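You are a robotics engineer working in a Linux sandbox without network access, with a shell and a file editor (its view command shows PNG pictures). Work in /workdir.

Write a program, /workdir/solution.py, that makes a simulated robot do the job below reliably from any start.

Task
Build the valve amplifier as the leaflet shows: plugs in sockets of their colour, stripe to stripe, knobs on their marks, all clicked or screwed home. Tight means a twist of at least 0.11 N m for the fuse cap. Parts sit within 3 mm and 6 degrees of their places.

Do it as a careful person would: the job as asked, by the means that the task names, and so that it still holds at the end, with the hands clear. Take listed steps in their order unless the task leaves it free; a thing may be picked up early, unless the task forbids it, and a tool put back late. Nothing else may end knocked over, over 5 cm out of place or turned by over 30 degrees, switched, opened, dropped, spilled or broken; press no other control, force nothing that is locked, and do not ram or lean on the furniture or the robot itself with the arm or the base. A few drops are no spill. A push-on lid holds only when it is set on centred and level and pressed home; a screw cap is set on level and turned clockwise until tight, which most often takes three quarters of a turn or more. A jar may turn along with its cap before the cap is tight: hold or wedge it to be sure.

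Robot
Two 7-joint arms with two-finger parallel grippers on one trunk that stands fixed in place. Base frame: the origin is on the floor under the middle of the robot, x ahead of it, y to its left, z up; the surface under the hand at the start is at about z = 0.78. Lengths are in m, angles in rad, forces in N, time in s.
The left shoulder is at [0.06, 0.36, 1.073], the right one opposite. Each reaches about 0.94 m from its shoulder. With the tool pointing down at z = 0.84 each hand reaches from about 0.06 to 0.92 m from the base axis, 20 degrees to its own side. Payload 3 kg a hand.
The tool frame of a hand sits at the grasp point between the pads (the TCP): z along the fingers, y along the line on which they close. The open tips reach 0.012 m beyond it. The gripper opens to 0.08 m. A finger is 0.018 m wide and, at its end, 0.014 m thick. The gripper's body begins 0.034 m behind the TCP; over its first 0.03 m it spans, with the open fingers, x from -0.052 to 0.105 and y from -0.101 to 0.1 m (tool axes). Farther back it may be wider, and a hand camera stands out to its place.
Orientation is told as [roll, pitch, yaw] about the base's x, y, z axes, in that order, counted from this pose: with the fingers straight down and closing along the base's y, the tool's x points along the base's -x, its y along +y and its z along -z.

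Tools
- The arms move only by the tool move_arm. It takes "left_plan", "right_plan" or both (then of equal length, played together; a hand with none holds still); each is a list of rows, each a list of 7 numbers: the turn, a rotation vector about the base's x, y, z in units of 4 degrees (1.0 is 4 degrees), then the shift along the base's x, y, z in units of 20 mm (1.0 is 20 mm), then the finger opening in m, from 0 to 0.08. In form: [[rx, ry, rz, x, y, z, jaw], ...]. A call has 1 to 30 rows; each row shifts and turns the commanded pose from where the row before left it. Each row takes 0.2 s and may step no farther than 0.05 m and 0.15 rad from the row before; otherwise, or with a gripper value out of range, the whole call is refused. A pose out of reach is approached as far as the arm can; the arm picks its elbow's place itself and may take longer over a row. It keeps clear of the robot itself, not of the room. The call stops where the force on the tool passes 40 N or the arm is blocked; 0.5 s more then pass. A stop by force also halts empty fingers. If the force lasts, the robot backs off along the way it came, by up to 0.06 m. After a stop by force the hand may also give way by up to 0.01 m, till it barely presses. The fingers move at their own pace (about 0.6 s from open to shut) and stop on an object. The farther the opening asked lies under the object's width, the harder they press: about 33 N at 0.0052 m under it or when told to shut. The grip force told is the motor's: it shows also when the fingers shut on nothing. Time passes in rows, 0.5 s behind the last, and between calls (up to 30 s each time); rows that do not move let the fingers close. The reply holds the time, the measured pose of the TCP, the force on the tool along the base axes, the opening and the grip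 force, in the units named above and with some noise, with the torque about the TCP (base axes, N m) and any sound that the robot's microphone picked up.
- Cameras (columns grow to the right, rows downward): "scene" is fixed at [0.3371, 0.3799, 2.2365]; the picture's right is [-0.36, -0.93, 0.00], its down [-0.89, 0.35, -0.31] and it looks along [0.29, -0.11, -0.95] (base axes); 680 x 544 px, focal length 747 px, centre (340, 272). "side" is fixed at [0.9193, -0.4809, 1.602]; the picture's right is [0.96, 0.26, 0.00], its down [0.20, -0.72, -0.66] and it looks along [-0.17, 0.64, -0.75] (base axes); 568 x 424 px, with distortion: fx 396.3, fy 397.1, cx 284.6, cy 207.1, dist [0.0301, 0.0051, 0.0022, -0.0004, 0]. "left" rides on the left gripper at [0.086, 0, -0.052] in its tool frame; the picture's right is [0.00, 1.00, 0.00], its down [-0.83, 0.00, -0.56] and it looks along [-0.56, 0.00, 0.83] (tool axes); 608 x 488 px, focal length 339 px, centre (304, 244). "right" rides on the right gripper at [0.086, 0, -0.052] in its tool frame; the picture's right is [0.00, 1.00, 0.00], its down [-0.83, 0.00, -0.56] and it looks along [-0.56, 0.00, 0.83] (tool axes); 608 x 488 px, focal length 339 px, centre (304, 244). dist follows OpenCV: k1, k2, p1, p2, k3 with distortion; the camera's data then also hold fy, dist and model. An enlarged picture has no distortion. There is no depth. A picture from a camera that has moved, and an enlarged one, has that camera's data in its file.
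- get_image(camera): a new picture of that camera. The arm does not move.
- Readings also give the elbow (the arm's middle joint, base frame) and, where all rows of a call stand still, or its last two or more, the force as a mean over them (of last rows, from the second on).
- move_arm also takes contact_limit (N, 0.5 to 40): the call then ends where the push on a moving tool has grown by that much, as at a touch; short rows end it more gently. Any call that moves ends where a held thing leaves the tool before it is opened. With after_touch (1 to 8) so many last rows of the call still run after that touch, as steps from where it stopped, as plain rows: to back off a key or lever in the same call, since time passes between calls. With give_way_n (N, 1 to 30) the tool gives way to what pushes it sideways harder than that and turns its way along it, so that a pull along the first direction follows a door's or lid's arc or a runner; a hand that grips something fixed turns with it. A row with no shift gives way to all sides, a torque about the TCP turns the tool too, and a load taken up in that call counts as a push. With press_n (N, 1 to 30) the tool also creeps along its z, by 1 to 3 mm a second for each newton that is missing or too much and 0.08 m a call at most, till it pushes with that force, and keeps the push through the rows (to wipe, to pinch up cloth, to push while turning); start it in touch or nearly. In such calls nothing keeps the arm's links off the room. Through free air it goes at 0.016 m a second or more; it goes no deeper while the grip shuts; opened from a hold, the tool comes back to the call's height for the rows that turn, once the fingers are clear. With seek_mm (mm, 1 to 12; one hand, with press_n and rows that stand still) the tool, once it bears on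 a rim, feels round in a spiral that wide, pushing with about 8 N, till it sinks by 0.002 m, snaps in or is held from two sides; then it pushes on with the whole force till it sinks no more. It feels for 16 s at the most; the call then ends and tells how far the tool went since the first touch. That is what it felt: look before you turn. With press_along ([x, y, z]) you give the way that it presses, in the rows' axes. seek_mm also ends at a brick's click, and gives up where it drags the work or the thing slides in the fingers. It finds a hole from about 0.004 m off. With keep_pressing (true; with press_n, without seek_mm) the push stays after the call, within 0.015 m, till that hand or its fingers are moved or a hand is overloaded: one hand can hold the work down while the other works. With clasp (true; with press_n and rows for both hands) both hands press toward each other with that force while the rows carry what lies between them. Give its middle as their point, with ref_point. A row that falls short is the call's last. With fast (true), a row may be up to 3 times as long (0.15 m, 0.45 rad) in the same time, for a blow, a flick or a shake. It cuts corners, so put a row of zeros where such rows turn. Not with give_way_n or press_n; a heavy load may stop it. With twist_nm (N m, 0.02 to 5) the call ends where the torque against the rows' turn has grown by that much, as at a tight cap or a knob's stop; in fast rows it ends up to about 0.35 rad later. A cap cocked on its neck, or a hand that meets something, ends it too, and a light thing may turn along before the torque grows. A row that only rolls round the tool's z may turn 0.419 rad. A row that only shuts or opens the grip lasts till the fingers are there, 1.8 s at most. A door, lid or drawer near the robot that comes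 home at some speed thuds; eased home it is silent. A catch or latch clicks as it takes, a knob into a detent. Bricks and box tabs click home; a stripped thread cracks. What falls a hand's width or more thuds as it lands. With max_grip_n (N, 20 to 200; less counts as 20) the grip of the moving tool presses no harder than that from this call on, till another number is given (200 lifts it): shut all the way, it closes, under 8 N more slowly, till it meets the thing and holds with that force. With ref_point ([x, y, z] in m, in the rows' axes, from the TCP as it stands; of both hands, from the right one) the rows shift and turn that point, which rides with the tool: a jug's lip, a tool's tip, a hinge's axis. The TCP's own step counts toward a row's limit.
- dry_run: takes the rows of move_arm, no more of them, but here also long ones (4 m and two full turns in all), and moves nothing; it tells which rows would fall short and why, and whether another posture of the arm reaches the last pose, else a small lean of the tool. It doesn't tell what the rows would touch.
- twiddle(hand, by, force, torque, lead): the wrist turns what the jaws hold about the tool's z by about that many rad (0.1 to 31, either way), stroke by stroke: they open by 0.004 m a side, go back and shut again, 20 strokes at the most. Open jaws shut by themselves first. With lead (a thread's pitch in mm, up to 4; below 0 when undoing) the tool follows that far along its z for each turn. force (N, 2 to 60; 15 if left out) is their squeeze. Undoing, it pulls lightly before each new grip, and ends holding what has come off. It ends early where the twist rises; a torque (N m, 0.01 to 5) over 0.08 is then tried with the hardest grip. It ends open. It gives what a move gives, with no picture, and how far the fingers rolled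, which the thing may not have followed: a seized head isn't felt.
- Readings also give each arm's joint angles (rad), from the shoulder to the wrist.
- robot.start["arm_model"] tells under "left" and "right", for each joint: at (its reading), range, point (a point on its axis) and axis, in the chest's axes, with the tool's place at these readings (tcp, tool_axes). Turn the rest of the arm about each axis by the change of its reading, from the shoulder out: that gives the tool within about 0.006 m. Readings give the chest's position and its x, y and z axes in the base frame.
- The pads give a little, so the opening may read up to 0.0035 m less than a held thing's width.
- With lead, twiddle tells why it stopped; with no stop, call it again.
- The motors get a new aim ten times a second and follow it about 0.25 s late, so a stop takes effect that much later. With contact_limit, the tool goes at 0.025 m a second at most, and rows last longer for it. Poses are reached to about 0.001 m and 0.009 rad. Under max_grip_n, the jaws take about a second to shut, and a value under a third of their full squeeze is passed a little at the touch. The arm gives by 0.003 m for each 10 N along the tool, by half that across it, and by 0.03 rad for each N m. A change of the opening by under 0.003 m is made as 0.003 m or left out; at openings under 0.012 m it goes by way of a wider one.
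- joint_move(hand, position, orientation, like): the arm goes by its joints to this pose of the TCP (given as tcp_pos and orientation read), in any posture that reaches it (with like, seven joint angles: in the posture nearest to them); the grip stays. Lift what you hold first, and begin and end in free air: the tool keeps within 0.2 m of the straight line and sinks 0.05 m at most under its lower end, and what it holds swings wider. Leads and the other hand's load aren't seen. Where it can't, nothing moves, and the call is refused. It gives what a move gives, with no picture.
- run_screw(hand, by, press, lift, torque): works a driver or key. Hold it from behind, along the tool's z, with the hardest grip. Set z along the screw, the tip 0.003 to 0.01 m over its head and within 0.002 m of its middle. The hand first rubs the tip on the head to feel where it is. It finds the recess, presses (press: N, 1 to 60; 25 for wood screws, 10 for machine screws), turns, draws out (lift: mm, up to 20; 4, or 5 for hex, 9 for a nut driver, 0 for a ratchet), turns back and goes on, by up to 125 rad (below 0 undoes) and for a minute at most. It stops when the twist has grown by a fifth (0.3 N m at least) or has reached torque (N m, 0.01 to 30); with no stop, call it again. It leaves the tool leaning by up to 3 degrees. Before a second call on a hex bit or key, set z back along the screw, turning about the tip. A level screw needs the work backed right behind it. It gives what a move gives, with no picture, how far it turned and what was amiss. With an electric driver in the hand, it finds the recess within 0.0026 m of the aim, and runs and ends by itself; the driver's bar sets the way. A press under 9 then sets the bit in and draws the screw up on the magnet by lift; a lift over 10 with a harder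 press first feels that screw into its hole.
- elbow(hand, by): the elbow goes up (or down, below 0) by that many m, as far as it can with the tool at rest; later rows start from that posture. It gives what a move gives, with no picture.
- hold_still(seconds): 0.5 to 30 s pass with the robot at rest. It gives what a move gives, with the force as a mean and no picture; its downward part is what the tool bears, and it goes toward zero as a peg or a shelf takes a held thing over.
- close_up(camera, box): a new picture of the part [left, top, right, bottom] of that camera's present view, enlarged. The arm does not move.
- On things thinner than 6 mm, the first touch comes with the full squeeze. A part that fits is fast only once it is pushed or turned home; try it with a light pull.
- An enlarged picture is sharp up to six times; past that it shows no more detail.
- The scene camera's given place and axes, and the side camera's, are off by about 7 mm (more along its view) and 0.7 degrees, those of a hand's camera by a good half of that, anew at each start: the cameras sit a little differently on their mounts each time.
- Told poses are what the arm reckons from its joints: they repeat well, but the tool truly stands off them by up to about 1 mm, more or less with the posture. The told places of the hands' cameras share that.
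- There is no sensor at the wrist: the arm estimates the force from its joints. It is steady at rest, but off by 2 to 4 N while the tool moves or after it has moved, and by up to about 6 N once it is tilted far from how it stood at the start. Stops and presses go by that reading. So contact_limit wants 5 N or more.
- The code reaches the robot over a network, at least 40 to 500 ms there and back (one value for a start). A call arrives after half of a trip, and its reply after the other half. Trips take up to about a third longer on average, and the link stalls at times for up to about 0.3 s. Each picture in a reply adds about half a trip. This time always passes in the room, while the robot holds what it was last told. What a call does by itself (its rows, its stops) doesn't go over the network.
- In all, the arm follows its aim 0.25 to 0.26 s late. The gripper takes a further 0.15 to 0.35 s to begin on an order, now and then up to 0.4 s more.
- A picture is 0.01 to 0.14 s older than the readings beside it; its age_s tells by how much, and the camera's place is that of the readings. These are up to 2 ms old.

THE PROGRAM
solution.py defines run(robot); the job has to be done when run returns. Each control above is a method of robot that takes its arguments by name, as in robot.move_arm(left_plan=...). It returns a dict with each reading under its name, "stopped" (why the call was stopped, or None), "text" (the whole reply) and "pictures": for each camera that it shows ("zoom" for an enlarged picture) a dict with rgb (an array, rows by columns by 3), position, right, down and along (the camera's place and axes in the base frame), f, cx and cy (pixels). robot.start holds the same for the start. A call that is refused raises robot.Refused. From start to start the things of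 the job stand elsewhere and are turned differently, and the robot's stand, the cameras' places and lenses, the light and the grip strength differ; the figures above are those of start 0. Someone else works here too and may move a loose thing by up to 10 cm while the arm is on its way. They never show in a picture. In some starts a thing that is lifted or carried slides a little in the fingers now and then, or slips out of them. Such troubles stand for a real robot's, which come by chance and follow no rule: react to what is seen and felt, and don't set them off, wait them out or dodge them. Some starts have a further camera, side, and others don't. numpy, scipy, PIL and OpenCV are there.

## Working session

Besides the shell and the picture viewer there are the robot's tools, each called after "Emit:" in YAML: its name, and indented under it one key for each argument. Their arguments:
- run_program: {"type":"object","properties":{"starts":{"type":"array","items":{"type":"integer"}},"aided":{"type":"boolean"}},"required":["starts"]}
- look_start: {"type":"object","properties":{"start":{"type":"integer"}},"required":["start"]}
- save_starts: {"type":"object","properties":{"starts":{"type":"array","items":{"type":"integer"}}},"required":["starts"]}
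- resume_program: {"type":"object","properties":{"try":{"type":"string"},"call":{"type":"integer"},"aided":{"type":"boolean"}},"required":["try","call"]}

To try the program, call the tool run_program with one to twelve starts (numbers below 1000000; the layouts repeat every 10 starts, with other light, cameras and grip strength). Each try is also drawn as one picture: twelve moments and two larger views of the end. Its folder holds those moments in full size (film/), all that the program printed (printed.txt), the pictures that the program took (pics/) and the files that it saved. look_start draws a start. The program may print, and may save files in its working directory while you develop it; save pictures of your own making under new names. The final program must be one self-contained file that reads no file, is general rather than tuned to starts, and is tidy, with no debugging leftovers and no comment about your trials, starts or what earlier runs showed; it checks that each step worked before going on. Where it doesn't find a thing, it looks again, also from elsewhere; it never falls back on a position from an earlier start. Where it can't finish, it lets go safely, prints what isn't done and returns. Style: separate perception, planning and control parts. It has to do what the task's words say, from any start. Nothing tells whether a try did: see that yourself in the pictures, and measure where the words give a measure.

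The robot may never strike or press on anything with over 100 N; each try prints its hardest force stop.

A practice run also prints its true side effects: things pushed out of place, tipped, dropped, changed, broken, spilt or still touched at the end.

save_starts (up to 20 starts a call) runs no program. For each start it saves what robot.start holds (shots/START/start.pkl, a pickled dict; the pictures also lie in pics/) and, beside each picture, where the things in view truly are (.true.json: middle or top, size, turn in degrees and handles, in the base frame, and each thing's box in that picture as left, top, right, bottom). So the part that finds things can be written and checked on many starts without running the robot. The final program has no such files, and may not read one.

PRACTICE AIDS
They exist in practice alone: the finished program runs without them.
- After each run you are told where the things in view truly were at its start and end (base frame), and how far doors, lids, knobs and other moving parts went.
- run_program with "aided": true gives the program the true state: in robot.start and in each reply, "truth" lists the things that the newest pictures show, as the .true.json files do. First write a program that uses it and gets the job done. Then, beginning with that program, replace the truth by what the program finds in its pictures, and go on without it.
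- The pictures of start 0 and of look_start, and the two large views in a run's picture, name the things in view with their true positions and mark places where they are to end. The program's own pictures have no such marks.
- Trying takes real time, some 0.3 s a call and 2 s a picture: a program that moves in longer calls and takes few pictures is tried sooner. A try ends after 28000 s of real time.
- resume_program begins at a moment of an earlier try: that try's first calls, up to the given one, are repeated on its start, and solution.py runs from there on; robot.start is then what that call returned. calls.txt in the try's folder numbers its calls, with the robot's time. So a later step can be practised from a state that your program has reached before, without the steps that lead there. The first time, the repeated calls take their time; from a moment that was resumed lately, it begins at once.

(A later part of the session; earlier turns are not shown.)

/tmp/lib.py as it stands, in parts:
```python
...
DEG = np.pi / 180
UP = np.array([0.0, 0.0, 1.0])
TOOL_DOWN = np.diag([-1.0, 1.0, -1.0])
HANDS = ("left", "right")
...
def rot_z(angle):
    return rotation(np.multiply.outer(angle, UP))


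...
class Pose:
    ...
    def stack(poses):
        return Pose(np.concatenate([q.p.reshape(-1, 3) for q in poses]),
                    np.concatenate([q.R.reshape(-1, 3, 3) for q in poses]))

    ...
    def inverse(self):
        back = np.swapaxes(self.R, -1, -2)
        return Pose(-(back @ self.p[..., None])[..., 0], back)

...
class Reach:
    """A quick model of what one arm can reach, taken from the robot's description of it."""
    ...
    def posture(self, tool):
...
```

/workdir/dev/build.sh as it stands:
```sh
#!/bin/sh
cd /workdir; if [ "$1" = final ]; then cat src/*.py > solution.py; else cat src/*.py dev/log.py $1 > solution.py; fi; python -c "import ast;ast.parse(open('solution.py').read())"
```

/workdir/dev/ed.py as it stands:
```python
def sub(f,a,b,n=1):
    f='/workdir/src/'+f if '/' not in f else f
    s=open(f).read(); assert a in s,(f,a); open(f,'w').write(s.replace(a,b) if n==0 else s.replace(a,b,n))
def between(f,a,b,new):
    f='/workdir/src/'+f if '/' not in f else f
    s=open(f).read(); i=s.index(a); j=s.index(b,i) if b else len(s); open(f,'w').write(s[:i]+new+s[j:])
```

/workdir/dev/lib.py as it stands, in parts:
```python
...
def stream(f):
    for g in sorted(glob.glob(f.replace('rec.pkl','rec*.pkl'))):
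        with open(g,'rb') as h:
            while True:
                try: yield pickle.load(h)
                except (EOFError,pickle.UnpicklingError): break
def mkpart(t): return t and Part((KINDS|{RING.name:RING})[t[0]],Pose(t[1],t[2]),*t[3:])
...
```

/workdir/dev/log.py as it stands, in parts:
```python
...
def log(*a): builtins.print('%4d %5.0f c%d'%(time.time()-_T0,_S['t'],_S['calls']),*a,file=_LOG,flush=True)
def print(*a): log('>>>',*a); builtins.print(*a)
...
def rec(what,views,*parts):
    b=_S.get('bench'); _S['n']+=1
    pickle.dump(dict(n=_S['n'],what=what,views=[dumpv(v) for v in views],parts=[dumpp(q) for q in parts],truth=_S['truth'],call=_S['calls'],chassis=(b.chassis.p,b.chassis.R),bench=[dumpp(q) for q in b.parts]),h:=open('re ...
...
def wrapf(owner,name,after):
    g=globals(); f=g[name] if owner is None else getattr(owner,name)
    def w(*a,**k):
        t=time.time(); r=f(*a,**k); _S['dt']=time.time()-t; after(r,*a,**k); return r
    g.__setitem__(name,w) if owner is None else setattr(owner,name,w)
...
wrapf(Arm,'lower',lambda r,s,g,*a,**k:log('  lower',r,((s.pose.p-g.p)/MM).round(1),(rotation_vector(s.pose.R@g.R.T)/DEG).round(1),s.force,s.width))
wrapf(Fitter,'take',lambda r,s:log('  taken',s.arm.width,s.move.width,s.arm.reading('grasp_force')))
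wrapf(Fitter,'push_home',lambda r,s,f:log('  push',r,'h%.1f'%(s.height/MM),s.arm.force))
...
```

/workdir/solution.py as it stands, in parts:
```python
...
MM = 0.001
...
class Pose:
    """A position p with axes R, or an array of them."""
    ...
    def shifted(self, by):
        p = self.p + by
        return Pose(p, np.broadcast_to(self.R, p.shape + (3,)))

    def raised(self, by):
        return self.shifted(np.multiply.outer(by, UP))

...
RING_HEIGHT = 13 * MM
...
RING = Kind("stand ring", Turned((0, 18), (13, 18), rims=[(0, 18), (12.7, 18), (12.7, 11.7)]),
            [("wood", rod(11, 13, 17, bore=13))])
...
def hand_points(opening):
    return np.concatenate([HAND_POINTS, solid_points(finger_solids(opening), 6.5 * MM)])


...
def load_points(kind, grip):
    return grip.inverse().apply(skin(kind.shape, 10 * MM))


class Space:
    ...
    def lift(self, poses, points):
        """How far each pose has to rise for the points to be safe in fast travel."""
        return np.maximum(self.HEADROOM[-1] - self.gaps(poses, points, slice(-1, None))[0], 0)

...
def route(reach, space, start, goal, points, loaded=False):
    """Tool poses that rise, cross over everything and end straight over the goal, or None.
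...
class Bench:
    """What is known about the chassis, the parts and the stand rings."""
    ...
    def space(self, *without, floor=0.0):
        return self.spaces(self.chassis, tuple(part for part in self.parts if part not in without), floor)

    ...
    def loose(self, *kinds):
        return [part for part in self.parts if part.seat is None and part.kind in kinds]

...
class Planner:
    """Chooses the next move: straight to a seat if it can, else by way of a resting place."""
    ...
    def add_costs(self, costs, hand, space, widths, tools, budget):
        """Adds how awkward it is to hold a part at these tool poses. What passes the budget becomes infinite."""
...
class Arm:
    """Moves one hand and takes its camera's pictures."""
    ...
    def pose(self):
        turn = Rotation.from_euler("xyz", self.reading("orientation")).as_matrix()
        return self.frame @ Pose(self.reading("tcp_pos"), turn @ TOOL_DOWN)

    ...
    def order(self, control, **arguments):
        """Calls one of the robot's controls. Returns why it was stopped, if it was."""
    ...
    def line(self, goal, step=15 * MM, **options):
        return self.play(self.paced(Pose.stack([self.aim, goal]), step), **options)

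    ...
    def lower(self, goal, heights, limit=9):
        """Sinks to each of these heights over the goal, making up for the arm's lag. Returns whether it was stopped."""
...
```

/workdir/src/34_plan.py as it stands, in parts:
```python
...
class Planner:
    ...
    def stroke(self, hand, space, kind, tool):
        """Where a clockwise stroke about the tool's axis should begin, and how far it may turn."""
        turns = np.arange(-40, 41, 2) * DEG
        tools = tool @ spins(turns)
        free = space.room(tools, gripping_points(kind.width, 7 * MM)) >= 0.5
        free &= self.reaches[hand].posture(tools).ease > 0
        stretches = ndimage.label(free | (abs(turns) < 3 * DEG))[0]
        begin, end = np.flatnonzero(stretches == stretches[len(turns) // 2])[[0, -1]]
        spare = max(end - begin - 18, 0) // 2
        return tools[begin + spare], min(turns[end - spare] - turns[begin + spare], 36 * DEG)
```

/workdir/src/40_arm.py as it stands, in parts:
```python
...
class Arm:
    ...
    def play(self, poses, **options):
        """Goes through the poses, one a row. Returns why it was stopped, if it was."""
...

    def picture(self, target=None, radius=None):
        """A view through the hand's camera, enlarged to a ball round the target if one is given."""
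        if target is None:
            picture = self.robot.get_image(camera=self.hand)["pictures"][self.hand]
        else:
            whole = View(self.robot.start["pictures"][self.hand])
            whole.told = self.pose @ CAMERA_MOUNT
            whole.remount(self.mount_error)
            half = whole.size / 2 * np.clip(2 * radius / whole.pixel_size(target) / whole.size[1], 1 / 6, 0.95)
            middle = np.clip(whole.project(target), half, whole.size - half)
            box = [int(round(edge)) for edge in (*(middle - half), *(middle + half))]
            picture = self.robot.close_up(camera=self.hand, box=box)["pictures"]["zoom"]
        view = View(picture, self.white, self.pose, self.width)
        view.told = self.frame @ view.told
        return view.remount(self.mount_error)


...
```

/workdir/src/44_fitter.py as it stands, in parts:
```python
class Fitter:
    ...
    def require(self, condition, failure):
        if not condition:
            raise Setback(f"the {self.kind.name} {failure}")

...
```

```bash
cd /workdir/runs; for s in 58 53; do echo == $s; grep -n -B7 -A1 ">>> Setback" 029_start$s/log.txt | grep -v "search\|confirm\|examine" | cut -c1-190; done
```

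```text
== 58
205- 995   964 c544 plan 0s driver valve [0.751 0.524 0.827] left -> 1 tilt 0/0 cost 0.0 grip [ 0.  0. 49.]
207-1002   974 c551 plan 0s driver valve [0.75  0.524 0.828] left -> 0 tilt 0/0 cost 0.0 grip [ 0.  0. 49.]
209-1006   978 c556   lower False [ 0.2  0.1 -0. ] [-0.2 -0.  -0. ] [-1.5  0.7  0.5] 0.0456
210-1007   980 c557   taken 0.0269 0.028 28.9
211-1009   982 c558    ! move_arm stopped in row 5 (left hand): the held thing left the tool; the commanded pose is now the measured one
212:1009   982 c558 >>> Setback: the left arm was stopped on its way.
--
262-1310  1251 c716   lower True [ 0.2  0.1 29.9] [ 0.2 -0.1 -0.2] [-0.8  1.  -0.8] 0.0388
263-1315  1253 c718   held #101 s0.60/0.62 d [-1.2  0.5  0.5] [0.5 1.1 0. ] M ERR [-2.3  0.4  0.6] lean 1/1 prior ERR [-1.7  0.1  0.2] lean 0/1
264-1323  1259 c721   lower True [-0.3  0.5 30.5] [ 0.1  0.3 -0.2] [0.5 0.5 2. ] 0.0388
265-1327  1262 c723   held #102 s0.60/0.61 d [-0.2 -0.  -0.1] [-0.   0.1  0. ] M ERR [-1.9 -0.3  1.3] lean 0/0 prior ERR [-1.7 -0.3  1.4] lean 0/0
266-1336  1268 c726   lower True [-0.5 -0.1 12.3] [ 0.2 -0.3 -0.2] [ 1.5 -0.3  1.5] 0.0388
267-1346  1275 c729   held #103 s0.57/0.56 d [-0.1  0.7 -0.2] [ 1.   0.2 -0. ] M ERR [-0.7  1.5  0.8] lean 3/2 prior ERR [-0.7  1.4  1. ] lean 2/2
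268-1351  1279 c732   lower True [-0.2 -0.2  0.2] [ 0.1  0.2 -0. ] [1.1 0.  0.6] 0.0388
269:1355  1282 c735 >>> Setback: the valve shield does not go in.
--
273-1407  1335 c777 plan 1s valve shield [ 0.743 -0.116  0.816] right -> 0 tilt 0/0 cost 0.6 grip [ 0.  0. 49.]
275-1427  1360 c785 plan 1s valve shield [ 0.743 -0.116  0.817] right -> 0 tilt 0/0 cost 0.6 grip [ 0.  0. 49.]
277-1435  1371 c789   lower False [ 0.5  0.7 -0.6] [-0.1  0.1 -0. ] [0.1 1.1 0.6] 0.0558
278-1436  1372 c790   taken 0.0391 0.038 28.9
279-1439  1374 c791    ! move_arm stopped in row 6 (right hand): the held thing left the tool; the commanded pose is now the measured one
280:1439  1374 c791 >>> Setback: the right arm was stopped on its way.
--
286-1516  1460 c841 plan 1s valve shield [ 0.595 -0.277  0.816] right -> 0 tilt 5/5 cost 0.7 grip [ 0.  0. 49.]
288-1522  1466 c845 plan 1s valve shield [ 0.742 -0.113  0.817] right -> 0 tilt 0/0 cost 0.6 grip [ 0.  0. 49.]
290-1528  1475 c850   lower False [-0.   0.2 -0.3] [-0.1 -0.1  0.1] [0.3 0.1 1.3] 0.0561
291-1530  1476 c851   taken 0.0374 0.038 29.1
292-1534  1479 c852    ! move_arm heard: thud stopped in row 12 (right hand): the held thing left the tool; the commanded pose is now the measured one
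293:1534  1479 c852 >>> Setback: the right arm was stopped on its way.
--
306-1634  1586 c918   lower True [0.7 0.5 0.2] [-0.1  0.2  0.1] [ 0.4 -0.4  1.5] 0.0374
307-1640  1590 c922   SEATED #119 True d0.6/0.0 s0.55 M valve shield ERR [-1.2 -1.3  0.5] lean 0/0
308-1645  1590 c922 plan 4s valve shield [ 0.741 -0.112  0.817] right -> 1 tilt 25/25 cost 1.4 grip [ 1. -2. 51.]
310-1653  1602 c926   lower False [-0.4 -0.2  0.2] [-0.1  0.1  0.1] [ 0.9 -0.7  0.4] 0.0564
311-1655  1604 c927   taken 0.0374 0.038 28.8
312-1658  1607 c928    ! move_arm stopped in row 12 (right hand): the held thing left the tool; the commanded pose is now the measured one
313:1658  1607 c928 >>> Setback: the right arm was stopped on its way.
314-1660  1609 c929   lower True [  0.4  -1.2 -28.5] [-0.1  0.1 -0.1] [ 0.8 -0.6  2.5] 0.0
--
318-1720  1669 c973 plan 4s valve shield [ 0.761 -0.098  0.816] right -> 1 tilt 31/30 cost 1.6 grip [-1. -3. 51.]
320-1745  1698 c981 plan 4s valve shield [ 0.76  -0.098  0.817] right -> 1 tilt 25/25 cost 1.4 grip [-0. -1. 49.]
322-1753  1709 c986   lower False [-0.2 -0.3 -0.2] [ 0.2 -0.1 -0. ] [-0.4 -0.4  1. ] 0.0554
323-1755  1710 c987   taken 0.0388 0.038 28.6
324-1758  1712 c988    ! move_arm stopped in row 9 (right hand): the held thing left the tool; the commanded pose is now the measured one
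325:1758  1712 c988 >>> Setback: the right arm was stopped on its way.
== 53
73- 522   505 c252 plan 0s capacitor can [0.752 0.425 0.831] left -> 0 tilt 20/20 cost 0.8 grip [-1.  1. 63.]
75- 534   520 c261 plan 0s capacitor can [0.753 0.425 0.831] left -> 0 tilt 20/20 cost 0.8 grip [-1.  1. 63.]
77- 538   526 c266   lower False [-0.2  0.4 -0. ] [ 0.1 -0.   0.2] [-0.1 -0.7 -1.1] 0.0487
78- 540   528 c267   taken 0.0305 0.031 41.2
79- 542   530 c268    ! move_arm stopped in row 4 (left hand): the held thing left the tool; the commanded pose is now the measured one
80: 542   530 c268 >>> Setback: the left arm was stopped on its way.
--
158- 978   960 c497 plan 3s power valve [0.847 0.411 0.804] left -> ring tilt 40/50 cost 1.9 grip [-3. -0. 78.]
160- 990   970 c501 plan 4s power valve [0.847 0.412 0.804] left -> ring tilt 21/70 cost 2.0 grip [-3. -1. 77.]
162- 997   981 c506   lower False [0.2 0.2 0.4] [-0.  -0.1 -0. ] [-2.1  1.7  0. ] 0.047
163- 998   982 c507   taken 0.0286 0.029 41.8
164-1001   985 c508    ! move_arm stopped in row 9 (left hand): the held thing left the tool; the commanded pose is now the measured one
165:1001   985 c508 >>> Setback: the left arm was stopped on its way.
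--
190-1171  1162 c602 plan 2s power valve [0.547 0.211 0.804] left -> ring tilt 41/50 cost 2.9 grip [-3. -0. 78.]
192-1178  1172 c607   lower False [ 0.1 -0.  -0.1] [0.1 0.  0.2] [ 0.6  0.8 -1.5] 0.0468
193-1179  1174 c608   taken 0.0286 0.029 42.1
194-1185  1178 c610   held #78 s0.62/0.63 d [-0.1 -0.5 -0.7] [-0.2  0.5 -0.3]  ERR [-1.4 -0.5  1.1] lean 90/91 prior ERR [-1.2 -0.2  1.4] lean 91/91
195-1188  1182 c612   lower True [ 0.  -0.1 -0.4] [-0.1 -0.2  0.3] [-2.2  1.8 -1.3] 0.0286
196:1192  1186 c615 >>> Setback: the left arm finds no way.
--
216-1366  1352 c703 plan 0s power valve [0.752 0.425 0.843] left -> 0 tilt 20/20 cost 0.6 grip [-1.  0. 86.]
218-1379  1365 c712 plan 0s power valve [0.753 0.425 0.843] left -> 0 tilt 20/20 cost 0.6 grip [-2. -0. 82.]
220-1385  1372 c717   lower False [ 1.1 -0.5 -0.1] [-0.4  0.  -0.1] [ 0.2 -2.  -0.8] 0.047
221-1386  1373 c718   taken 0.0283 0.029 42.2
222-1388  1374 c719    ! move_arm stopped in row 5 (left hand): the held thing left the tool; the commanded pose is now the measured one
223:1388  1374 c719 >>> Setback: the left arm was stopped on its way.
--
353-2121  2022 c1041 plan 1s fuse cap [ 0.537 -0.306  0.798] right -> mat tilt 9/10 cost 1.8 grip [ 1.  0. 23.]
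355-2136  2041 c1048 plan 1s fuse cap [ 0.537 -0.306  0.798] right -> mat tilt 10/10 cost 1.8 grip [ 0.  0. 23.]
357-2142  2050 c1053   lower False [ 0.  -0.   0.1] [0.  0.1 0.1] [ 0.2 -0.3  2. ] 0.0431
358-2146  2051 c1054   taken 0.0235 0.025 42.3
359-2151  2056 c1055    ! move_arm stopped in row 18 (right hand): the held thing left the tool; the commanded pose is now the measured one
360:2151  2056 c1055 >>> Setback: the right arm was stopped on its way.
```

```bash
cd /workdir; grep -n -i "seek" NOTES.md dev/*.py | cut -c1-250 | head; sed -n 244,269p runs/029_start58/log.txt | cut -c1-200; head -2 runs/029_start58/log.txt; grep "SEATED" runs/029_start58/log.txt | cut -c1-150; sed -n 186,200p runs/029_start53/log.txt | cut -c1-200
```

```text
1198  1167 c673   push True h-0.6 [-2.2  1.  17.3]
1205  1171 c677   SEATED #93 True d0.5/0.4 s0.60 M driver valve ERR [-1.  -0.3  1.5] lean 0/0 yaw -0.0
1205  1171 c677 == step driver valve [] MB 574
1206  1171 c677 plan 1s valve shield [ 0.742 -0.115  0.816] right -> 0 tilt 0/0 cost 0.6 grip [ 0.  0. 49.]
1221  1188 c684 examine #94 3 OK from s0.56 valve shield [ 0.743 -0.114  0.817] s0.45 M 1.00 ERR [ 0.9 -0.4  0.5] lean 0/0
1222  1188 c684 plan 1s valve shield [ 0.743 -0.114  0.817] right -> 0 tilt 0/0 cost 0.6 grip [ 0.  0. 49.]
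1231  1199 c687   confirm #95 True d1.8/-0.0 s0.67 M valve shield ERR [ 0.9 -0.4  0.5] lean 0/0
1234  1202 c689   lower False [ 0.4  1.  -0.2] [-0.2  0.   0.1] [0.  0.9 0.7] 0.0561
1236  1204 c690   taken 0.0388 0.038 29.8
1242  1208 c692   held #96 s0.61/0.61 d [-0.9 -0.4  0.4] [-0.6 -0.3  0. ] M ERR [-0.9  0.5  0.4] lean 1/1 prior ERR [0.1 0.5 0. ] lean 0/1
1252  1215 c695   lower True [ 0.8  1.3 11.9] [ 0.   0.  -0.2] [0.7 0.  1.6] 0.0388
1257  1218 c697   held #97 s0.61/0.61 d [-0.8  0.   0.2] [-0.1  0.4  0. ] M ERR [-1.6 -0.3  1.4] lean 0/1 prior ERR [-1.  -0.4  1.2] lean 0/1
1266  1224 c700   lower True [ 1.2  1.3 30.2] [ 0.  -0.2  0.3] [ 0.4 -0.5  0.4] 0.0388
1270  1226 c702   held #98 s0.63/0.63 d [-0.7 -0.   0.1] [-0.   0.7  0. ] M ERR [-1.4 -0.   0.9] lean 0/0 prior ERR [-1.  -0.   0.8] lean 0/0
1281  1232 c705   lower True [-0.4 -0.2 30.5] [ 0.2 -0.2 -0.2] [ 0.1 -0.6  1.6] 0.0388
1286  1234 c707   held #99 s0.62/0.62 d [ 0.   0.1 -0.1] [ 0.1 -0.  -0. ] M ERR [-1.3  0.4  0.5] lean 0/0 prior ERR [-1.4  0.3  0.6] lean 0/0
1296  1241 c710   lower True [-0.2  0.5 12.4] [ 0.1 -0.2 -0.2] [1.1 1.  1.3] 0.0388
1301  1244 c712   held #100 s0.60/0.60 d [-0.  -0.1 -0. ] [-0.1  0.   0. ] M ERR [-1.6  0.1  0.5] lean 0/0 prior ERR [-1.5  0.2  0.5] lean 0/0
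1310  1251 c716   lower True [ 0.2  0.1 29.9] [ 0.2 -0.1 -0.2] [-0.8  1.  -0.8] 0.0388
1315  1253 c718   held #101 s0.60/0.62 d [-1.2  0.5  0.5] [0.5 1.1 0. ] M ERR [-2.3  0.4  0.6] lean 1/1 prior ERR [-1.7  0.1  0.2] lean 0/1
1323  1259 c721   lower True [-0.3  0.5 30.5] [ 0.1  0.3 -0.2] [0.5 0.5 2. ] 0.0388
1327  1262 c723   held #102 s0.60/0.61 d [-0.2 -0.  -0.1] [-0.   0.1  0. ] M ERR [-1.9 -0.3  1.3] lean 0/0 prior ERR [-1.7 -0.3  1.4] lean 0/0
1336  1268 c726   lower True [-0.5 -0.1 12.3] [ 0.2 -0.3 -0.2] [ 1.5 -0.3  1.5] 0.0388
1346  1275 c729   held #103 s0.57/0.56 d [-0.1  0.7 -0.2] [ 1.   0.2 -0. ] M ERR [-0.7  1.5  0.8] lean 3/2 prior ERR [-0.7  1.4  1. ] lean 2/2
1351  1279 c732   lower True [-0.2 -0.2  0.2] [ 0.1  0.2 -0. ] [1.1 0.  0.6] 0.0388
1355  1282 c735 >>> Setback: the valve shield does not go in.
  23    25 c17 calib left [ 0.   2.3 -2.8  1.5 -7.   3.7] [0.7339 0.1396 0.8345] -0.0008 [1.02 1.01 0.96]
  46    54 c35 calib right [ 5.1 -1.4 -4.5 -0.6  1.7 -1.7] [0.7339 0.1396 0.8345] -0.0008 [1.04 1.01 0.95]
 215   180 c104   SEATED #8 True d1.1/0.0 s0.69 M transformer cover ERR [-1.  -0.4  0.5] lean 0/0 yaw -0.0
 259   223 c125   SEATED #12 True d0.8/0.3 s0.62 M transformer cover ERR [-0.2 -0.4  0.5] lean 0/0 yaw -0.0
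 334   302 c163   SEATED #19 True d0.4/0.1 s0.69 M transformer cover ERR [-0.1 -0.4  0.5] lean 0/0 yaw -0.0
 418   388 c209   SEATED #26 True d0.2/-0.3 s0.57 M capacitor can ERR [-0.1 -0.4  0.5] lean 0/0 yaw -0.0
 495   467 c255   SEATED #33 True d0.1/0.5 s0.60 M capacitor can ERR [-0.2 -0.4  0.5] lean 0/0 yaw -0.0
 560   535 c296   SEATED #40 True d0.7/-0.1 s0.49 M rectifier valve ERR [-1.1 -0.4  1.5] lean 0/1 yaw 1.0
 674   648 c365   SEATED #50 True d0.4/0.8 s0.52 M power valve ERR [-1.2 -0.4  1.5] lean 0/0 yaw -1.0
 751   725 c410   SEATED #58 True d0.1/0.6 s0.52 M power valve ERR [-0.1 -0.4  1.5] lean 0/0 yaw -0.0
 833   804 c454   SEATED #65 True d0.5/-0.3 s0.52 M power valve ERR [-1.  -0.4  1.5] lean 0/1 yaw -0.0
 907   873 c497   SEATED #72 True d0.5/1.3 s0.51 M power valve ERR [-1.2 -0.4  1.5] lean 0/0 yaw -1.0
1108  1082 c628   SEATED #86 True d0.5/-0.1 s0.56 M driver valve ERR [-0.2 -0.3  1.5] lean 0/0 yaw -0.0
1205  1171 c677   SEATED #93 True d0.5/0.4 s0.60 M driver valve ERR [-1.  -0.3  1.5] lean 0/0 yaw -0.0
1640  1590 c922   SEATED #119 True d0.6/0.0 s0.55 M valve shield ERR [-1.2 -1.3  0.5] lean 0/0
1905  1869 c1076   SEATED #134 True d0.8/0.0 s0.61 M valve shield ERR [ 1.  -0.3  0.5] lean 0/0
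2000  1946 c1101   SEATED #138 True d0.1/-0.7 s0.76 M control knob ERR [-0.1 -0.3  0.8] lean 0/0 yaw -0.0
2075  2008 c1128   SEATED #143 True d0.3/-0.4 s0.71 M control knob 
2119  2046 c1147   SEATED #146 True d0.2/0.5 s0.74 M control knob ERR [-0.1 -0.3  0.8] lean 0/0 yaw -1.0
2168  2081 c1167   SEATED #150 True d0.2/-0.0 s0.57  pilot jewel 
3092  2545 c1317   SEATED #157 True d0.3/0.0 s0.59 M fuse cap 
1153  1147 c594   push True h1.0 [-4.   0.4 15.4]
1159  1151 c598   SEATED #75 True d0.9/0.5 s0.48 M power valve ERR [-1.2  0.   0.9] lean 0/1 yaw 0.9
1162  1151 c598 plan 3s power valve [0.547 0.211 0.803] left -> ring tilt 50/40 cost 3.0 grip [-4. -0. 81.]
1170  1162 c602 examine #76 2 OK from s0.55 power valve [0.547 0.211 0.804] s0.61 ERR [-1.5 -0.1  1. ] lean 91/91
1171  1162 c602 plan 2s power valve [0.547 0.211 0.804] left -> ring tilt 41/50 cost 2.9 grip [-3. -0. 78.]
1175  1168 c604   confirm #77 True d0.4/0.0 s0.63  power valve ERR [-1.5 -0.1  1. ] lean 91/91
1178  1172 c607   lower False [ 0.1 -0.  -0.1] [0.1 0.  0.2] [ 0.6  0.8 -1.5] 0.0468
1179  1174 c608   taken 0.0286 0.029 42.1
1185  1178 c610   held #78 s0.62/0.63 d [-0.1 -0.5 -0.7] [-0.2  0.5 -0.3]  ERR [-1.4 -0.5  1.1] lean 90/91 prior ERR [-1.2 -0.2  1.4] lean 91/91
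1188  1182 c612   lower True [ 0.  -0.1 -0.4] [-0.1 -0.2  0.3] [-2.2  1.8 -1.3] 0.0286
1192  1186 c615 >>> Setback: the left arm finds no way.
1267  1256 c660 search #79 20 42 10s
1267  1256 c660 search #80 20 0 0s
1267  1256 c660 surveyed: missing [] rings 9
1271  1256 c660 plan 3s power valve [0.547 0.211 0.803] left -> ring tilt 41/50 cost 3.2 grip [-4.  1. 87.]
```

```bash
cd /workdir; cat > dev/tries.py <<'EOF'
import glob,sys,re,collections
C=collections.defaultdict(list)
for f in sorted(glob.glob('/workdir/runs/%s/log.txt'%sys.argv[1])):
    cur=None
    for l in open(f):
        m=re.search(r'plan \d+s (.*?) \[.*\] (\w+) -> (\S+)',l)
        if m or '>>>' in l or 'SEATED' in l:
            if cur and cur[2]: 
                C[cur[0]].append(len(cur[2]))
                if len(cur[2])>1: print(f[14:25],*cur[:2],' '.join(cur[2]))
            cur=[m[1],m[2],[],False] if m and m[3].isdigit() else None
        elif cur and 'taken' in l: cur[3]=True
        elif cur and cur[3] and ' lower ' in l: cur[2].append(l.split('[')[1].split(']')[0].split()[-1])
for k,v in C.items(): print(k,sorted(collections.Counter(v).items()))
EOF
python3 dev/tries.py '02[25789]*'
```

```text
022_start30 power valve left 9.7 5.4
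022_start30 fuse cap left 7.4 7.7 4.3
022_start31 valve shield right 11. 12.3 30.3 30.4 30.2 30. 0.3
022_start36 valve shield right 20.6 20.4 31.6 30.4 31. 31.5 20.5 1.5
022_start36 valve shield right 10.7 -0.
025_start43 valve shield right 11.9 12. 30.5 12.2 30.9 30.8 -0.1
025_start45 capacitor can right 10.3 1.2
025_start45 valve shield right 11.4 11.5 29.6 29.2 11.3 29.8 -0.
027_start40 valve shield left 11.4 12.5 30.4 30.4 12.2 30.5 0.5
027_start44 power valve left 11.7 5.7
027_start44 valve shield right 11.3 11.9 29.9 -0.1
028_start50 power valve left 9.8 5.8
028_start51 valve shield left 29.4 -3.6
028_start51 valve shield right 30.7 30.6 30.3 30. 29.5 29.5 -0.2
028_start55 valve shield right 13.6 13.8 32.7 3.2 32.4 32.7 32.2 1.5
028_start55 valve shield right 13.1 31.8 32.5 33.5 1.4
028_start55 valve shield right 30.3 30.4 30.8 30.2 12.5 30.5 0.3
028_start56 valve shield right 12.5 0.6
029_start58 valve shield right 11.9 30.2 30.5 12.4 29.9 30.5 12.3 0.2
029_start59 capacitor can left 10.2 10.3 0.7
029_start59 valve shield left 11.2 12.2 30.1 0.1
transformer cover [(1, 74)]
capacitor can [(1, 44), (2, 1), (3, 1)]
rectifier valve [(1, 23)]
power valve [(1, 93), (2, 3)]
driver valve [(1, 45)]
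valve shield [(1, 37), (2, 3), (4, 2), (5, 1), (7, 6), (8, 3)]
control knob [(1, 69)]
pilot jewel [(1, 23)]
fuse cap [(1, 22), (3, 1)]
```

```bash
cd /workdir; sed -n 693,697p runs/029_start58/calls.txt | cut -c1-200; cp solution.py /tmp/solution_dev.py; cat src/*.py > solution.py; cat >> solution.py <<'EOF'

def run(robot):
    np.set_printoptions(precision=1,suppress=True)
    robot.start.setdefault
    arm=Arm.__new__(Arm); arm.robot,arm.hand,arm.frame,arm.reply,arm.jaw,arm.heard=robot,'right',Pose(),robot.start,0.0,''
    arm.aim=arm.pose
    goal=arm.pose.shifted(-np.array([0.8,1.3,11.9])*MM)
    def show(w): print(w,(arm.pose.p-goal.p)/MM,arm.force,arm.reply['time_s'],[l[:260] for l in arm.reply['text'].splitlines() if not l.startswith(('left_','right_','chest','time_s','stops so')) and w=='seek'])
    arm.order(robot.move_arm,right_plan=[[0,0,0,0,0,0,0.0]],press_n=8,seek_mm=3); show('seek')
    for off in [(-1.5,0),(1.5,0),(0,-1.5),(0,2.5),(-2,-1.5),(3,0)]:
        arm.line(arm.aim); arm.aim=arm.pose; show('still')
        arm.line(arm.aim.raised(goal.p[2]+80*MM-arm.aim.p[2]),6*MM); arm.aim=arm.pose; show('up')
        g=goal.shifted(np.array([*off,0])*MM)
        arm.lower(g,[79*MM,77*MM,-12*MM],limit=10); show('low %s'%(off,))
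        for k in range(3):
            if arm.pose.p[2]-goal.p[2]>3*MM:
                arm.order(robot.move_arm,right_plan=[[0,0,0,0,0,0,0.0]],press_n=8,seek_mm=3); show('seek')
EOF
```

```text
693 1209.4 s move_arm
694 1210.4 s move_arm
695 1214.9 s move_arm
696 1217.7 s move_arm
697 1217.8 s close_up
```

Emit:
resume_program:
  try: "029_start58"
  call: 695
  aided: true

```text
start 58: the program ran to its end; ended at 1324 s after 37 calls; force stops 0; side effects: vamp shield0 is still touched; picture: runs/030_start58/film.png
truly, at the start (base frame, m): transformer cover middle [0.832, -0.11, 0.814], turned -83.0 degrees; transformer cover middle [0.895, -0.263, 0.814], turned 30.0 degrees; transformer cover middle [0.827, 0.391, 0.814], turned 12.0 degrees; valve shield middle [0.742, -0.114, 0.816], turned 95.0 degrees; valve shield middle [0.595, -0.276, 0.816], turned -36.0 degrees; power valve middle [0.705, 0.501, 0.811], turned 62.0 degrees; power valve middle [0.711, 0.622, 0.799], turned 30.0 degrees; power valve middle [0.552, 0.524, 0.803], turned 139.0 degrees; power valve middle [0.562, 0.443, 0.803], turned 178.0 degrees; rectifier valve middle [0.711, 0.377, 0.807], turned -12.0 degrees; driver valve middle [0.548, 0.186, 0.803], turned -175.0 degrees; driver valve middle [0.57, 0.667, 0.795], turned 151.0 degrees; capacitor can middle [0.637, 0.381, 0.804], turned 157.0 degrees; capacitor can middle [0.835, 0.502, 0.804], turned -132.0 degrees; control knob middle [0.657, -0.1, 0.797], turned -60.0 degrees; control knob middle [0.681, -0.165, 0.797], turned 7.0 degrees
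truly, at the end (base frame, m): transformer cover middle [0.806, 0.14, 0.86], turned 90.0 degrees; transformer cover middle [0.806, 0.008, 0.86], turned 90.0 degrees; transformer cover middle [0.807, 0.272, 0.86], turned 90.0 degrees; valve shield middle [0.667, 0.042, 0.862], turned 142.0 degrees; valve shield middle [0.595, -0.276, 0.816], turned -36.0 degrees; power valve middle [0.735, 0.005, 0.887], turned -89.0 degrees; power valve middle [0.735, 0.068, 0.887], turned -89.0 degrees; power valve middle [0.735, 0.275, 0.887], turned -90.0 degrees; power valve middle [0.734, 0.212, 0.887], turned -90.0 degrees; rectifier valve middle [0.735, 0.14, 0.887], turned -91.0 degrees; driver valve middle [0.667, 0.042, 0.871], turned -90.0 degrees; driver valve middle [0.667, 0.238, 0.871], turned -90.0 degrees; capacitor can middle [0.806, 0.076, 0.876], turned -90.0 degrees; capacitor can middle [0.806, 0.204, 0.876], turned -90.0 degrees; control knob middle [0.657, -0.1, 0.797], turned -60.0 degrees; control knob middle [0.681, -0.165, 0.797], turned 7.0 degrees
 0.9] 1230.4 []
up [-1.4  0.1 79.6] [-0.3  0.3 -0.4] 1233.8 []
low (1.5, 0) [ 2.   0.2 29.7] [-0.3  0.6  1.1] 1239.0 []
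seek [ 0.7  1.8 11.5] [-0.1  0.5  0.1] 1243.7 ["right joints allow a turn about the tool's z of: [1.571, -4.712]", 'the right tool went since the first touch: [-0.0015, 0.0016, -0.0182]', 'stopped in row 1 (right hand): it sank and bears again, or is held from two sides; the commanded pose is now the measured one']
seek [-1.2  1.4  0. ] [ 0.  -0.9  0.1] 1248.1 ["right joints allow a turn about the tool's z of: [1.571, -4.712]", 'the right tool went since the first touch: [-0.0017, -0.0006, -0.0115]', 'stopped in row 1 (right hand): it sank and bears again, or is held from two sides; the commanded pose is now the measured one']
still [-1.1  1.4  0. ] [-0.3 -0.3  0. ] 1248.9 []
up [-0.8  1.6 79.4] [-0.3  1.   0.9] 1252.3 []
low (0, -1.5) [ 0.5 -1.4 11. ] [ 1.4  0.4 -0.7] 1258.3 []
seek [-0.8 -1.1 -0.4] [0.3 0.5 8.2] 1276.1 ["right joints allow a turn about the tool's z of: [1.571, -4.712]", 'the right tool went since the first touch: [-0.001, -0.0004, -0.0005]']
still [-0.8 -1.1 -0.5] [-0.3  0.7  9.4] 1276.9 []
up [-0.9 -3.2 75.6] [-0.1  1.5  0.2] 1280.3 []
low (0, 2.5) [ 0.8  2.6 29.8] [0.2 0.2 1.4] 1285.7 []
seek [-0.1 -0.6 -0.4] [0.2 0.4 1.4] 1293.1 ["right joints allow a turn about the tool's z of: [1.571, -4.712]", 'the right tool went since the first touch: [-0.0004, -0.0032, -0.0302]', 'stopped in row 1 (right hand): it sank and bears again, or is held from two sides; the commanded pose is now the measured one']
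still [-0.1 -0.5 -0.4] [0.2 0.2 1.2] 1293.9 []
up [ 0.4 -0.7 79.5] [-0.5  1.1 -0.1] 1297.3 []
low (-2, -1.5) [-1.5 -1.3 11.2] [-0.6  0.5  1.2] 1303.4 []
seek [-0.6 -0.9 -0.7] [-0.2  1.1  0.9] 1306.5 ["right joints allow a turn about the tool's z of: [1.571, -4.712]", 'the right tool went since the first touch: [0.0005, 0.0004, -0.0119]', 'stopped in row 1 (right hand): it sank and bears again, or is held from two sides; the commanded pose is now the measured one']
still [-0.6 -0.9 -0.7] [-0.1  0.9  0.2] 1307.3 []
up [-0.8 -1.3 80. ] [-0.3  0.8  0. ] 1310.7 []
low (3, 0) [ 2.8  0.2 29.5] [-0.3  0.1  0.3] 1316.0 []
seek [ 0.4 -0.7 -0.5] [-1.   0.6  1.3] 1323.9 ["right joints allow a turn about the tool's z of: [1.571, -4.712]", 'the right tool went since the first touch: [-0.0023, -0.0011, -0.0298]', 'stopped in row 1 (right hand): it sank and bears again, or is held from two sides; the commanded pose is now the measured one']
```

```bash
cd /workdir/dev; python3 - <<'EOF'
from ed import *
sub('40_arm.py','''    def picture(self''','''    def seek(self):
        """Presses down lightly and feels round till what the hand holds sinks."""
        self.play([self.aim], press_n=8, press_along=(-UP).tolist(), seek_mm=3)
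        self.aim = self.pose

    def picture(self''')
sub('44_fitter.py','''limit=10)
            self.require(self.holding, "slipped out")
''','''limit=10)
            for _ in range(2):      # a shield that is half on may catch on the valve's base, and again on the socket
                if self.holding and entered < self.height < lead_in / 2:
                    arm.seek()
            self.require(self.holding, "slipped out")
''')
sub('/workdir/dev/log.py',"wrapf(Fitter,'take'","wrapf(Arm,'seek',lambda r,s:log('  seek',s.pose.p,s.force))\nwrapf(Fitter,'take'")
EOF
cat mkres.sh; cat > /tmp/t.py <<'EOF'
import sys; sys.path.insert(0,'/workdir/dev')
from lib import *
tr=[]
with open('/workdir/runs/029_start53/trace.pkl','rb') as h:
    while True:
        try: tr.append(pickle.load(h))
        except EOFError: break
s=tr[0][2]; reach=Reach(s['arm_model']['left'],s['chest position']); reaches={h:Reach(s['arm_model'][h],s['chest position']) for h in HANDS}
r=[r for r in stream('/workdir/runs/029_start53/rec.pkl') if r['n']==77][0]
b=Bench(Pose(*r['chassis'])); b.parts=[mkpart(t) for t in r['bench']]
q=min(b.parts,key=lambda p:np.linalg.norm(p.middle-[.547,.211,.804]))
P=Planner(b,reaches); o=tr[608][2]
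tool=Pose(o['left_tcp_pos'],Rotation.from_euler('xyz',o['left_orientation']).as_matrix()@TOOL_DOWN)
grip=q.pose.inverse()@tool; sp=b.space(q)
pts=np.concatenate([hand_points(.029),load_points(q.kind,grip)]);pts3=np.concatenate([hand_points(.029)[::3],load_points(q.kind,grip)])
for ring in b.loose(RING):
    for a in range(0,360,10):
        g=Pose(ring.pose.p+RING_HEIGHT*UP,rot_z(a*DEG))@grip
        if np.isfinite(P.add_costs(np.zeros(1),'left',sp,.029,Pose.stack([g]),3)[0]):
            ov=g.raised(sp.lift(Pose.stack([g]),pts)[0])
            A,B=route(reach,sp,tool,g,pts3,True) is not None,route(reach,sp,tool,ov,pts,True) is not None
            if not(A and B): print(ring.pose.p,a,A,B,reach.posture(g).ease,reach.posture(ov).ease,reach.posture(g).roll,reach.posture(ov).roll,reach.posture(tool).roll)
EOF
( ulimit -v 1700000; OMP_NUM_THREADS=1 timeout 500 python3 /tmp/t.py | head -30); cd /workdir; sed -i 's/press_n=8,seek_mm=3/press_n=8,seek_mm=3,press_along=(-UP).tolist()/; s/for off in \[.*\]:/for off in [(1.5,0)]:/' solution.py
```

```text
#!/bin/sh
cd /workdir; (cat dev/res.py; echo "$1") > /tmp/res.py; dev/build.sh /tmp/res.py
[0.6016 0.3548 0.7885] 330 False False 0.12316461476691151 0.2881328940904863 -2.5585424307904607 -2.4357359575260245 -0.5005594032172933
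[0.6768 0.4249 0.7883] 340 False False 0.1744585365273954 0.25878384279862376 -2.438843726179619 -2.3027286332828383 -0.5005594032172933
[0.7518 0.425  0.7878] 340 False False 0.1781955790654397 0.1225310512868798 -2.2383536393392376 -2.140669832342156 -0.5005594032172933
```

Emit:
resume_program:
  try: "029_start58"
  call: 695
  aided: true

```text
start 58: the program ran to its end; ended at 1234 s after 7 calls; force stops 0; side effects: vamp shield0 is still touched; picture: runs/031_start58/film.png
truly, at the start (base frame, m): transformer cover middle [0.832, -0.11, 0.814], turned -83.0 degrees; transformer cover middle [0.895, -0.263, 0.814], turned 30.0 degrees; transformer cover middle [0.827, 0.391, 0.814], turned 12.0 degrees; valve shield middle [0.742, -0.114, 0.816], turned 95.0 degrees; valve shield middle [0.595, -0.276, 0.816], turned -36.0 degrees; power valve middle [0.705, 0.501, 0.811], turned 62.0 degrees; power valve middle [0.711, 0.622, 0.799], turned 30.0 degrees; power valve middle [0.552, 0.524, 0.803], turned 139.0 degrees; power valve middle [0.562, 0.443, 0.803], turned 178.0 degrees; rectifier valve middle [0.711, 0.377, 0.807], turned -12.0 degrees; driver valve middle [0.548, 0.186, 0.803], turned -175.0 degrees; driver valve middle [0.57, 0.667, 0.795], turned 151.0 degrees; capacitor can middle [0.637, 0.381, 0.804], turned 157.0 degrees; capacitor can middle [0.835, 0.502, 0.804], turned -132.0 degrees; control knob middle [0.657, -0.1, 0.797], turned -60.0 degrees; control knob middle [0.681, -0.165, 0.797], turned 7.0 degrees
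truly, at the end (base frame, m): transformer cover middle [0.806, 0.14, 0.86], turned 90.0 degrees; transformer cover middle [0.806, 0.008, 0.86], turned 90.0 degrees; transformer cover middle [0.807, 0.272, 0.86], turned 90.0 degrees; valve shield middle [0.666, 0.043, 0.862], turned 144.0 degrees; valve shield middle [0.595, -0.276, 0.816], turned -36.0 degrees; power valve middle [0.735, 0.005, 0.887], turned -89.0 degrees; power valve middle [0.735, 0.068, 0.887], turned -89.0 degrees; power valve middle [0.735, 0.275, 0.887], turned -90.0 degrees; power valve middle [0.734, 0.212, 0.887], turned -90.0 degrees; rectifier valve middle [0.735, 0.14, 0.887], turned -91.0 degrees; driver valve middle [0.667, 0.042, 0.871], turned -90.0 degrees; driver valve middle [0.667, 0.238, 0.871], turned -90.0 degrees; capacitor can middle [0.806, 0.076, 0.876], turned -90.0 degrees; capacitor can middle [0.806, 0.204, 0.876], turned -90.0 degrees; control knob middle [0.657, -0.1, 0.797], turned -60.0 degrees; control knob middle [0.681, -0.165, 0.797], turned 7.0 degrees
seek [-0.3 -0.8  0.1] [-0.9  1.1  0.5] 1219.1 ["right joints allow a turn about the tool's z of: [1.745, -4.712]", 'the right tool went since the first touch: [-0.001, -0.0021, -0.0117]', 'stopped in row 1 (right hand): it sank and bears again, or is held from two sides; the commanded pose is now the measured one']
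still [-0.3 -0.7  0.1] [-1.3  0.7  0.4] 1219.9 []
up [-0.1 -0.5 80. ] [0.  0.9 0.4] 1223.2 []
low (1.5, 0) [ 1.8  0.  11.8] [1.  1.1 0. ] 1229.4 []
seek [-0.9  1.1  0. ] [-1.   0.9  1.9] 1234.2 ["right joints allow a turn about the tool's z of: [1.745, -4.712]", 'the right tool went since the first touch: [-0.0025, 0.0013, -0.0116]', 'stopped in row 1 (right hand): it sank and bears again, or is held from two sides; the commanded pose is now the measured one']
```

```bash
cd /workdir; dev/build.sh; for s in 52 53 54 58 59; do echo == $s; awk '/== step pilot/{f=1} f' runs/029_start$s/log.txt | grep -c twiddle;  awk '/== step pilot/{f=1} f' runs/029_start$s/log.txt | grep -v "plan\|examine\|confirm" | tail -7 | cut -c1-250; done; for f in runs/02[578]*/log.txt; do echo -n "$(grep -c twiddle $f) "; done
```

```text
== 52
35
2318  2004 c949    ! twiddle fingers rolled: 0.559 strokes: 1 
2339  2019 c951    ! twiddle fingers rolled: 0.157 strokes: 2 the twist at the wrist rose to the torque asked for
2360  2033 c953    ! twiddle fingers rolled: 0.017 strokes: 2 the twist at the wrist rose to the torque asked for
2363  2038 c957   SEATED #126 True d0.2/0.0 s0.52 M fuse cap 
2363  2038 c957 == step fuse cap [] MB 646
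2365  2041 c958 >>> The amplifier is built.
2365  2041 c958 end
== 53
91
3494  2875 c1314    ! twiddle fingers rolled: 0.209 strokes: 1 
3524  2891 c1316    ! twiddle fingers rolled: 0.017 strokes: 2 the twist at the wrist rose to the torque asked for
3553  2906 c1318    ! twiddle fingers rolled: 0.017 strokes: 2 the twist at the wrist rose to the torque asked for
3557  2911 c1322   SEATED #148 True d0.5/-0.0 s0.56 M fuse cap 
3557  2911 c1322 == step fuse cap [] MB 638
3560  2915 c1323 >>> The amplifier is built.
3560  2915 c1323 end
== 54
55
2782  2471 c1038    ! twiddle fingers rolled: 0.349 strokes: 1 
2806  2486 c1040    ! twiddle fingers rolled: 0.035 strokes: 2 the twist at the wrist rose to the torque asked for
2830  2500 c1042    ! twiddle fingers rolled: 0.035 strokes: 2 the twist at the wrist rose to the torque asked for
2835  2505 c1046   SEATED #133 True d0.2/0.0 s0.51 M fuse cap 
2835  2505 c1046 == step fuse cap [] MB 563
2841  2514 c1048 >>> The amplifier is built.
2841  2514 c1048 end
== 58
55
3027  2514 c1309    ! twiddle fingers rolled: 0.349 strokes: 1 
3056  2528 c1311    ! twiddle fingers rolled: 0.035 strokes: 2 the twist at the wrist rose to the torque asked for
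3087  2541 c1313    ! twiddle fingers rolled: 0.035 strokes: 2 the twist at the wrist rose to the torque asked for
3092  2545 c1317   SEATED #157 True d0.3/0.0 s0.59 M fuse cap 
3092  2545 c1317 == step fuse cap [] MB 574
3093  2548 c1318 >>> The amplifier is built.
3093  2548 c1318 end
== 59
40
3028  2671 c1118    ! twiddle fingers rolled: 0.489 strokes: 1 
3058  2685 c1120    ! twiddle fingers rolled: 0.017 strokes: 2 the twist at the wrist rose to the torque asked for
3090  2699 c1122    ! twiddle fingers rolled: 0.035 strokes: 2 the twist at the wrist rose to the torque asked for
3095  2704 c1126   SEATED #151 True d0.9/0.0 s0.57 M fuse cap 
3095  2704 c1126 == step fuse cap [] MB 609
3097  2708 c1127 >>> The amplifier is built.
3097  2708 c1127 end
0 40 55 55 40 55 40 55 0 55 55 55 55 61 35 
```

```bash
cd /workdir/dev; python3 - <<'EOF'
from ed import *
sub('34_plan.py','''min(turns[end - spare] - turns[begin + spare], 36 * DEG)''','''float(np.clip(turns[end - spare] - turns[begin + spare], 6 * DEG, 36 * DEG))''')
EOF
cd ..; dev/build.sh; python3 -c "import solution"; awk 'length>120 {print FILENAME":"FNR}' src/*.py; du -sh runs; df -h . | tail -1
```

```text
3.4G	runs
/dev/vda        252G  5.1G   77G   7% /
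```

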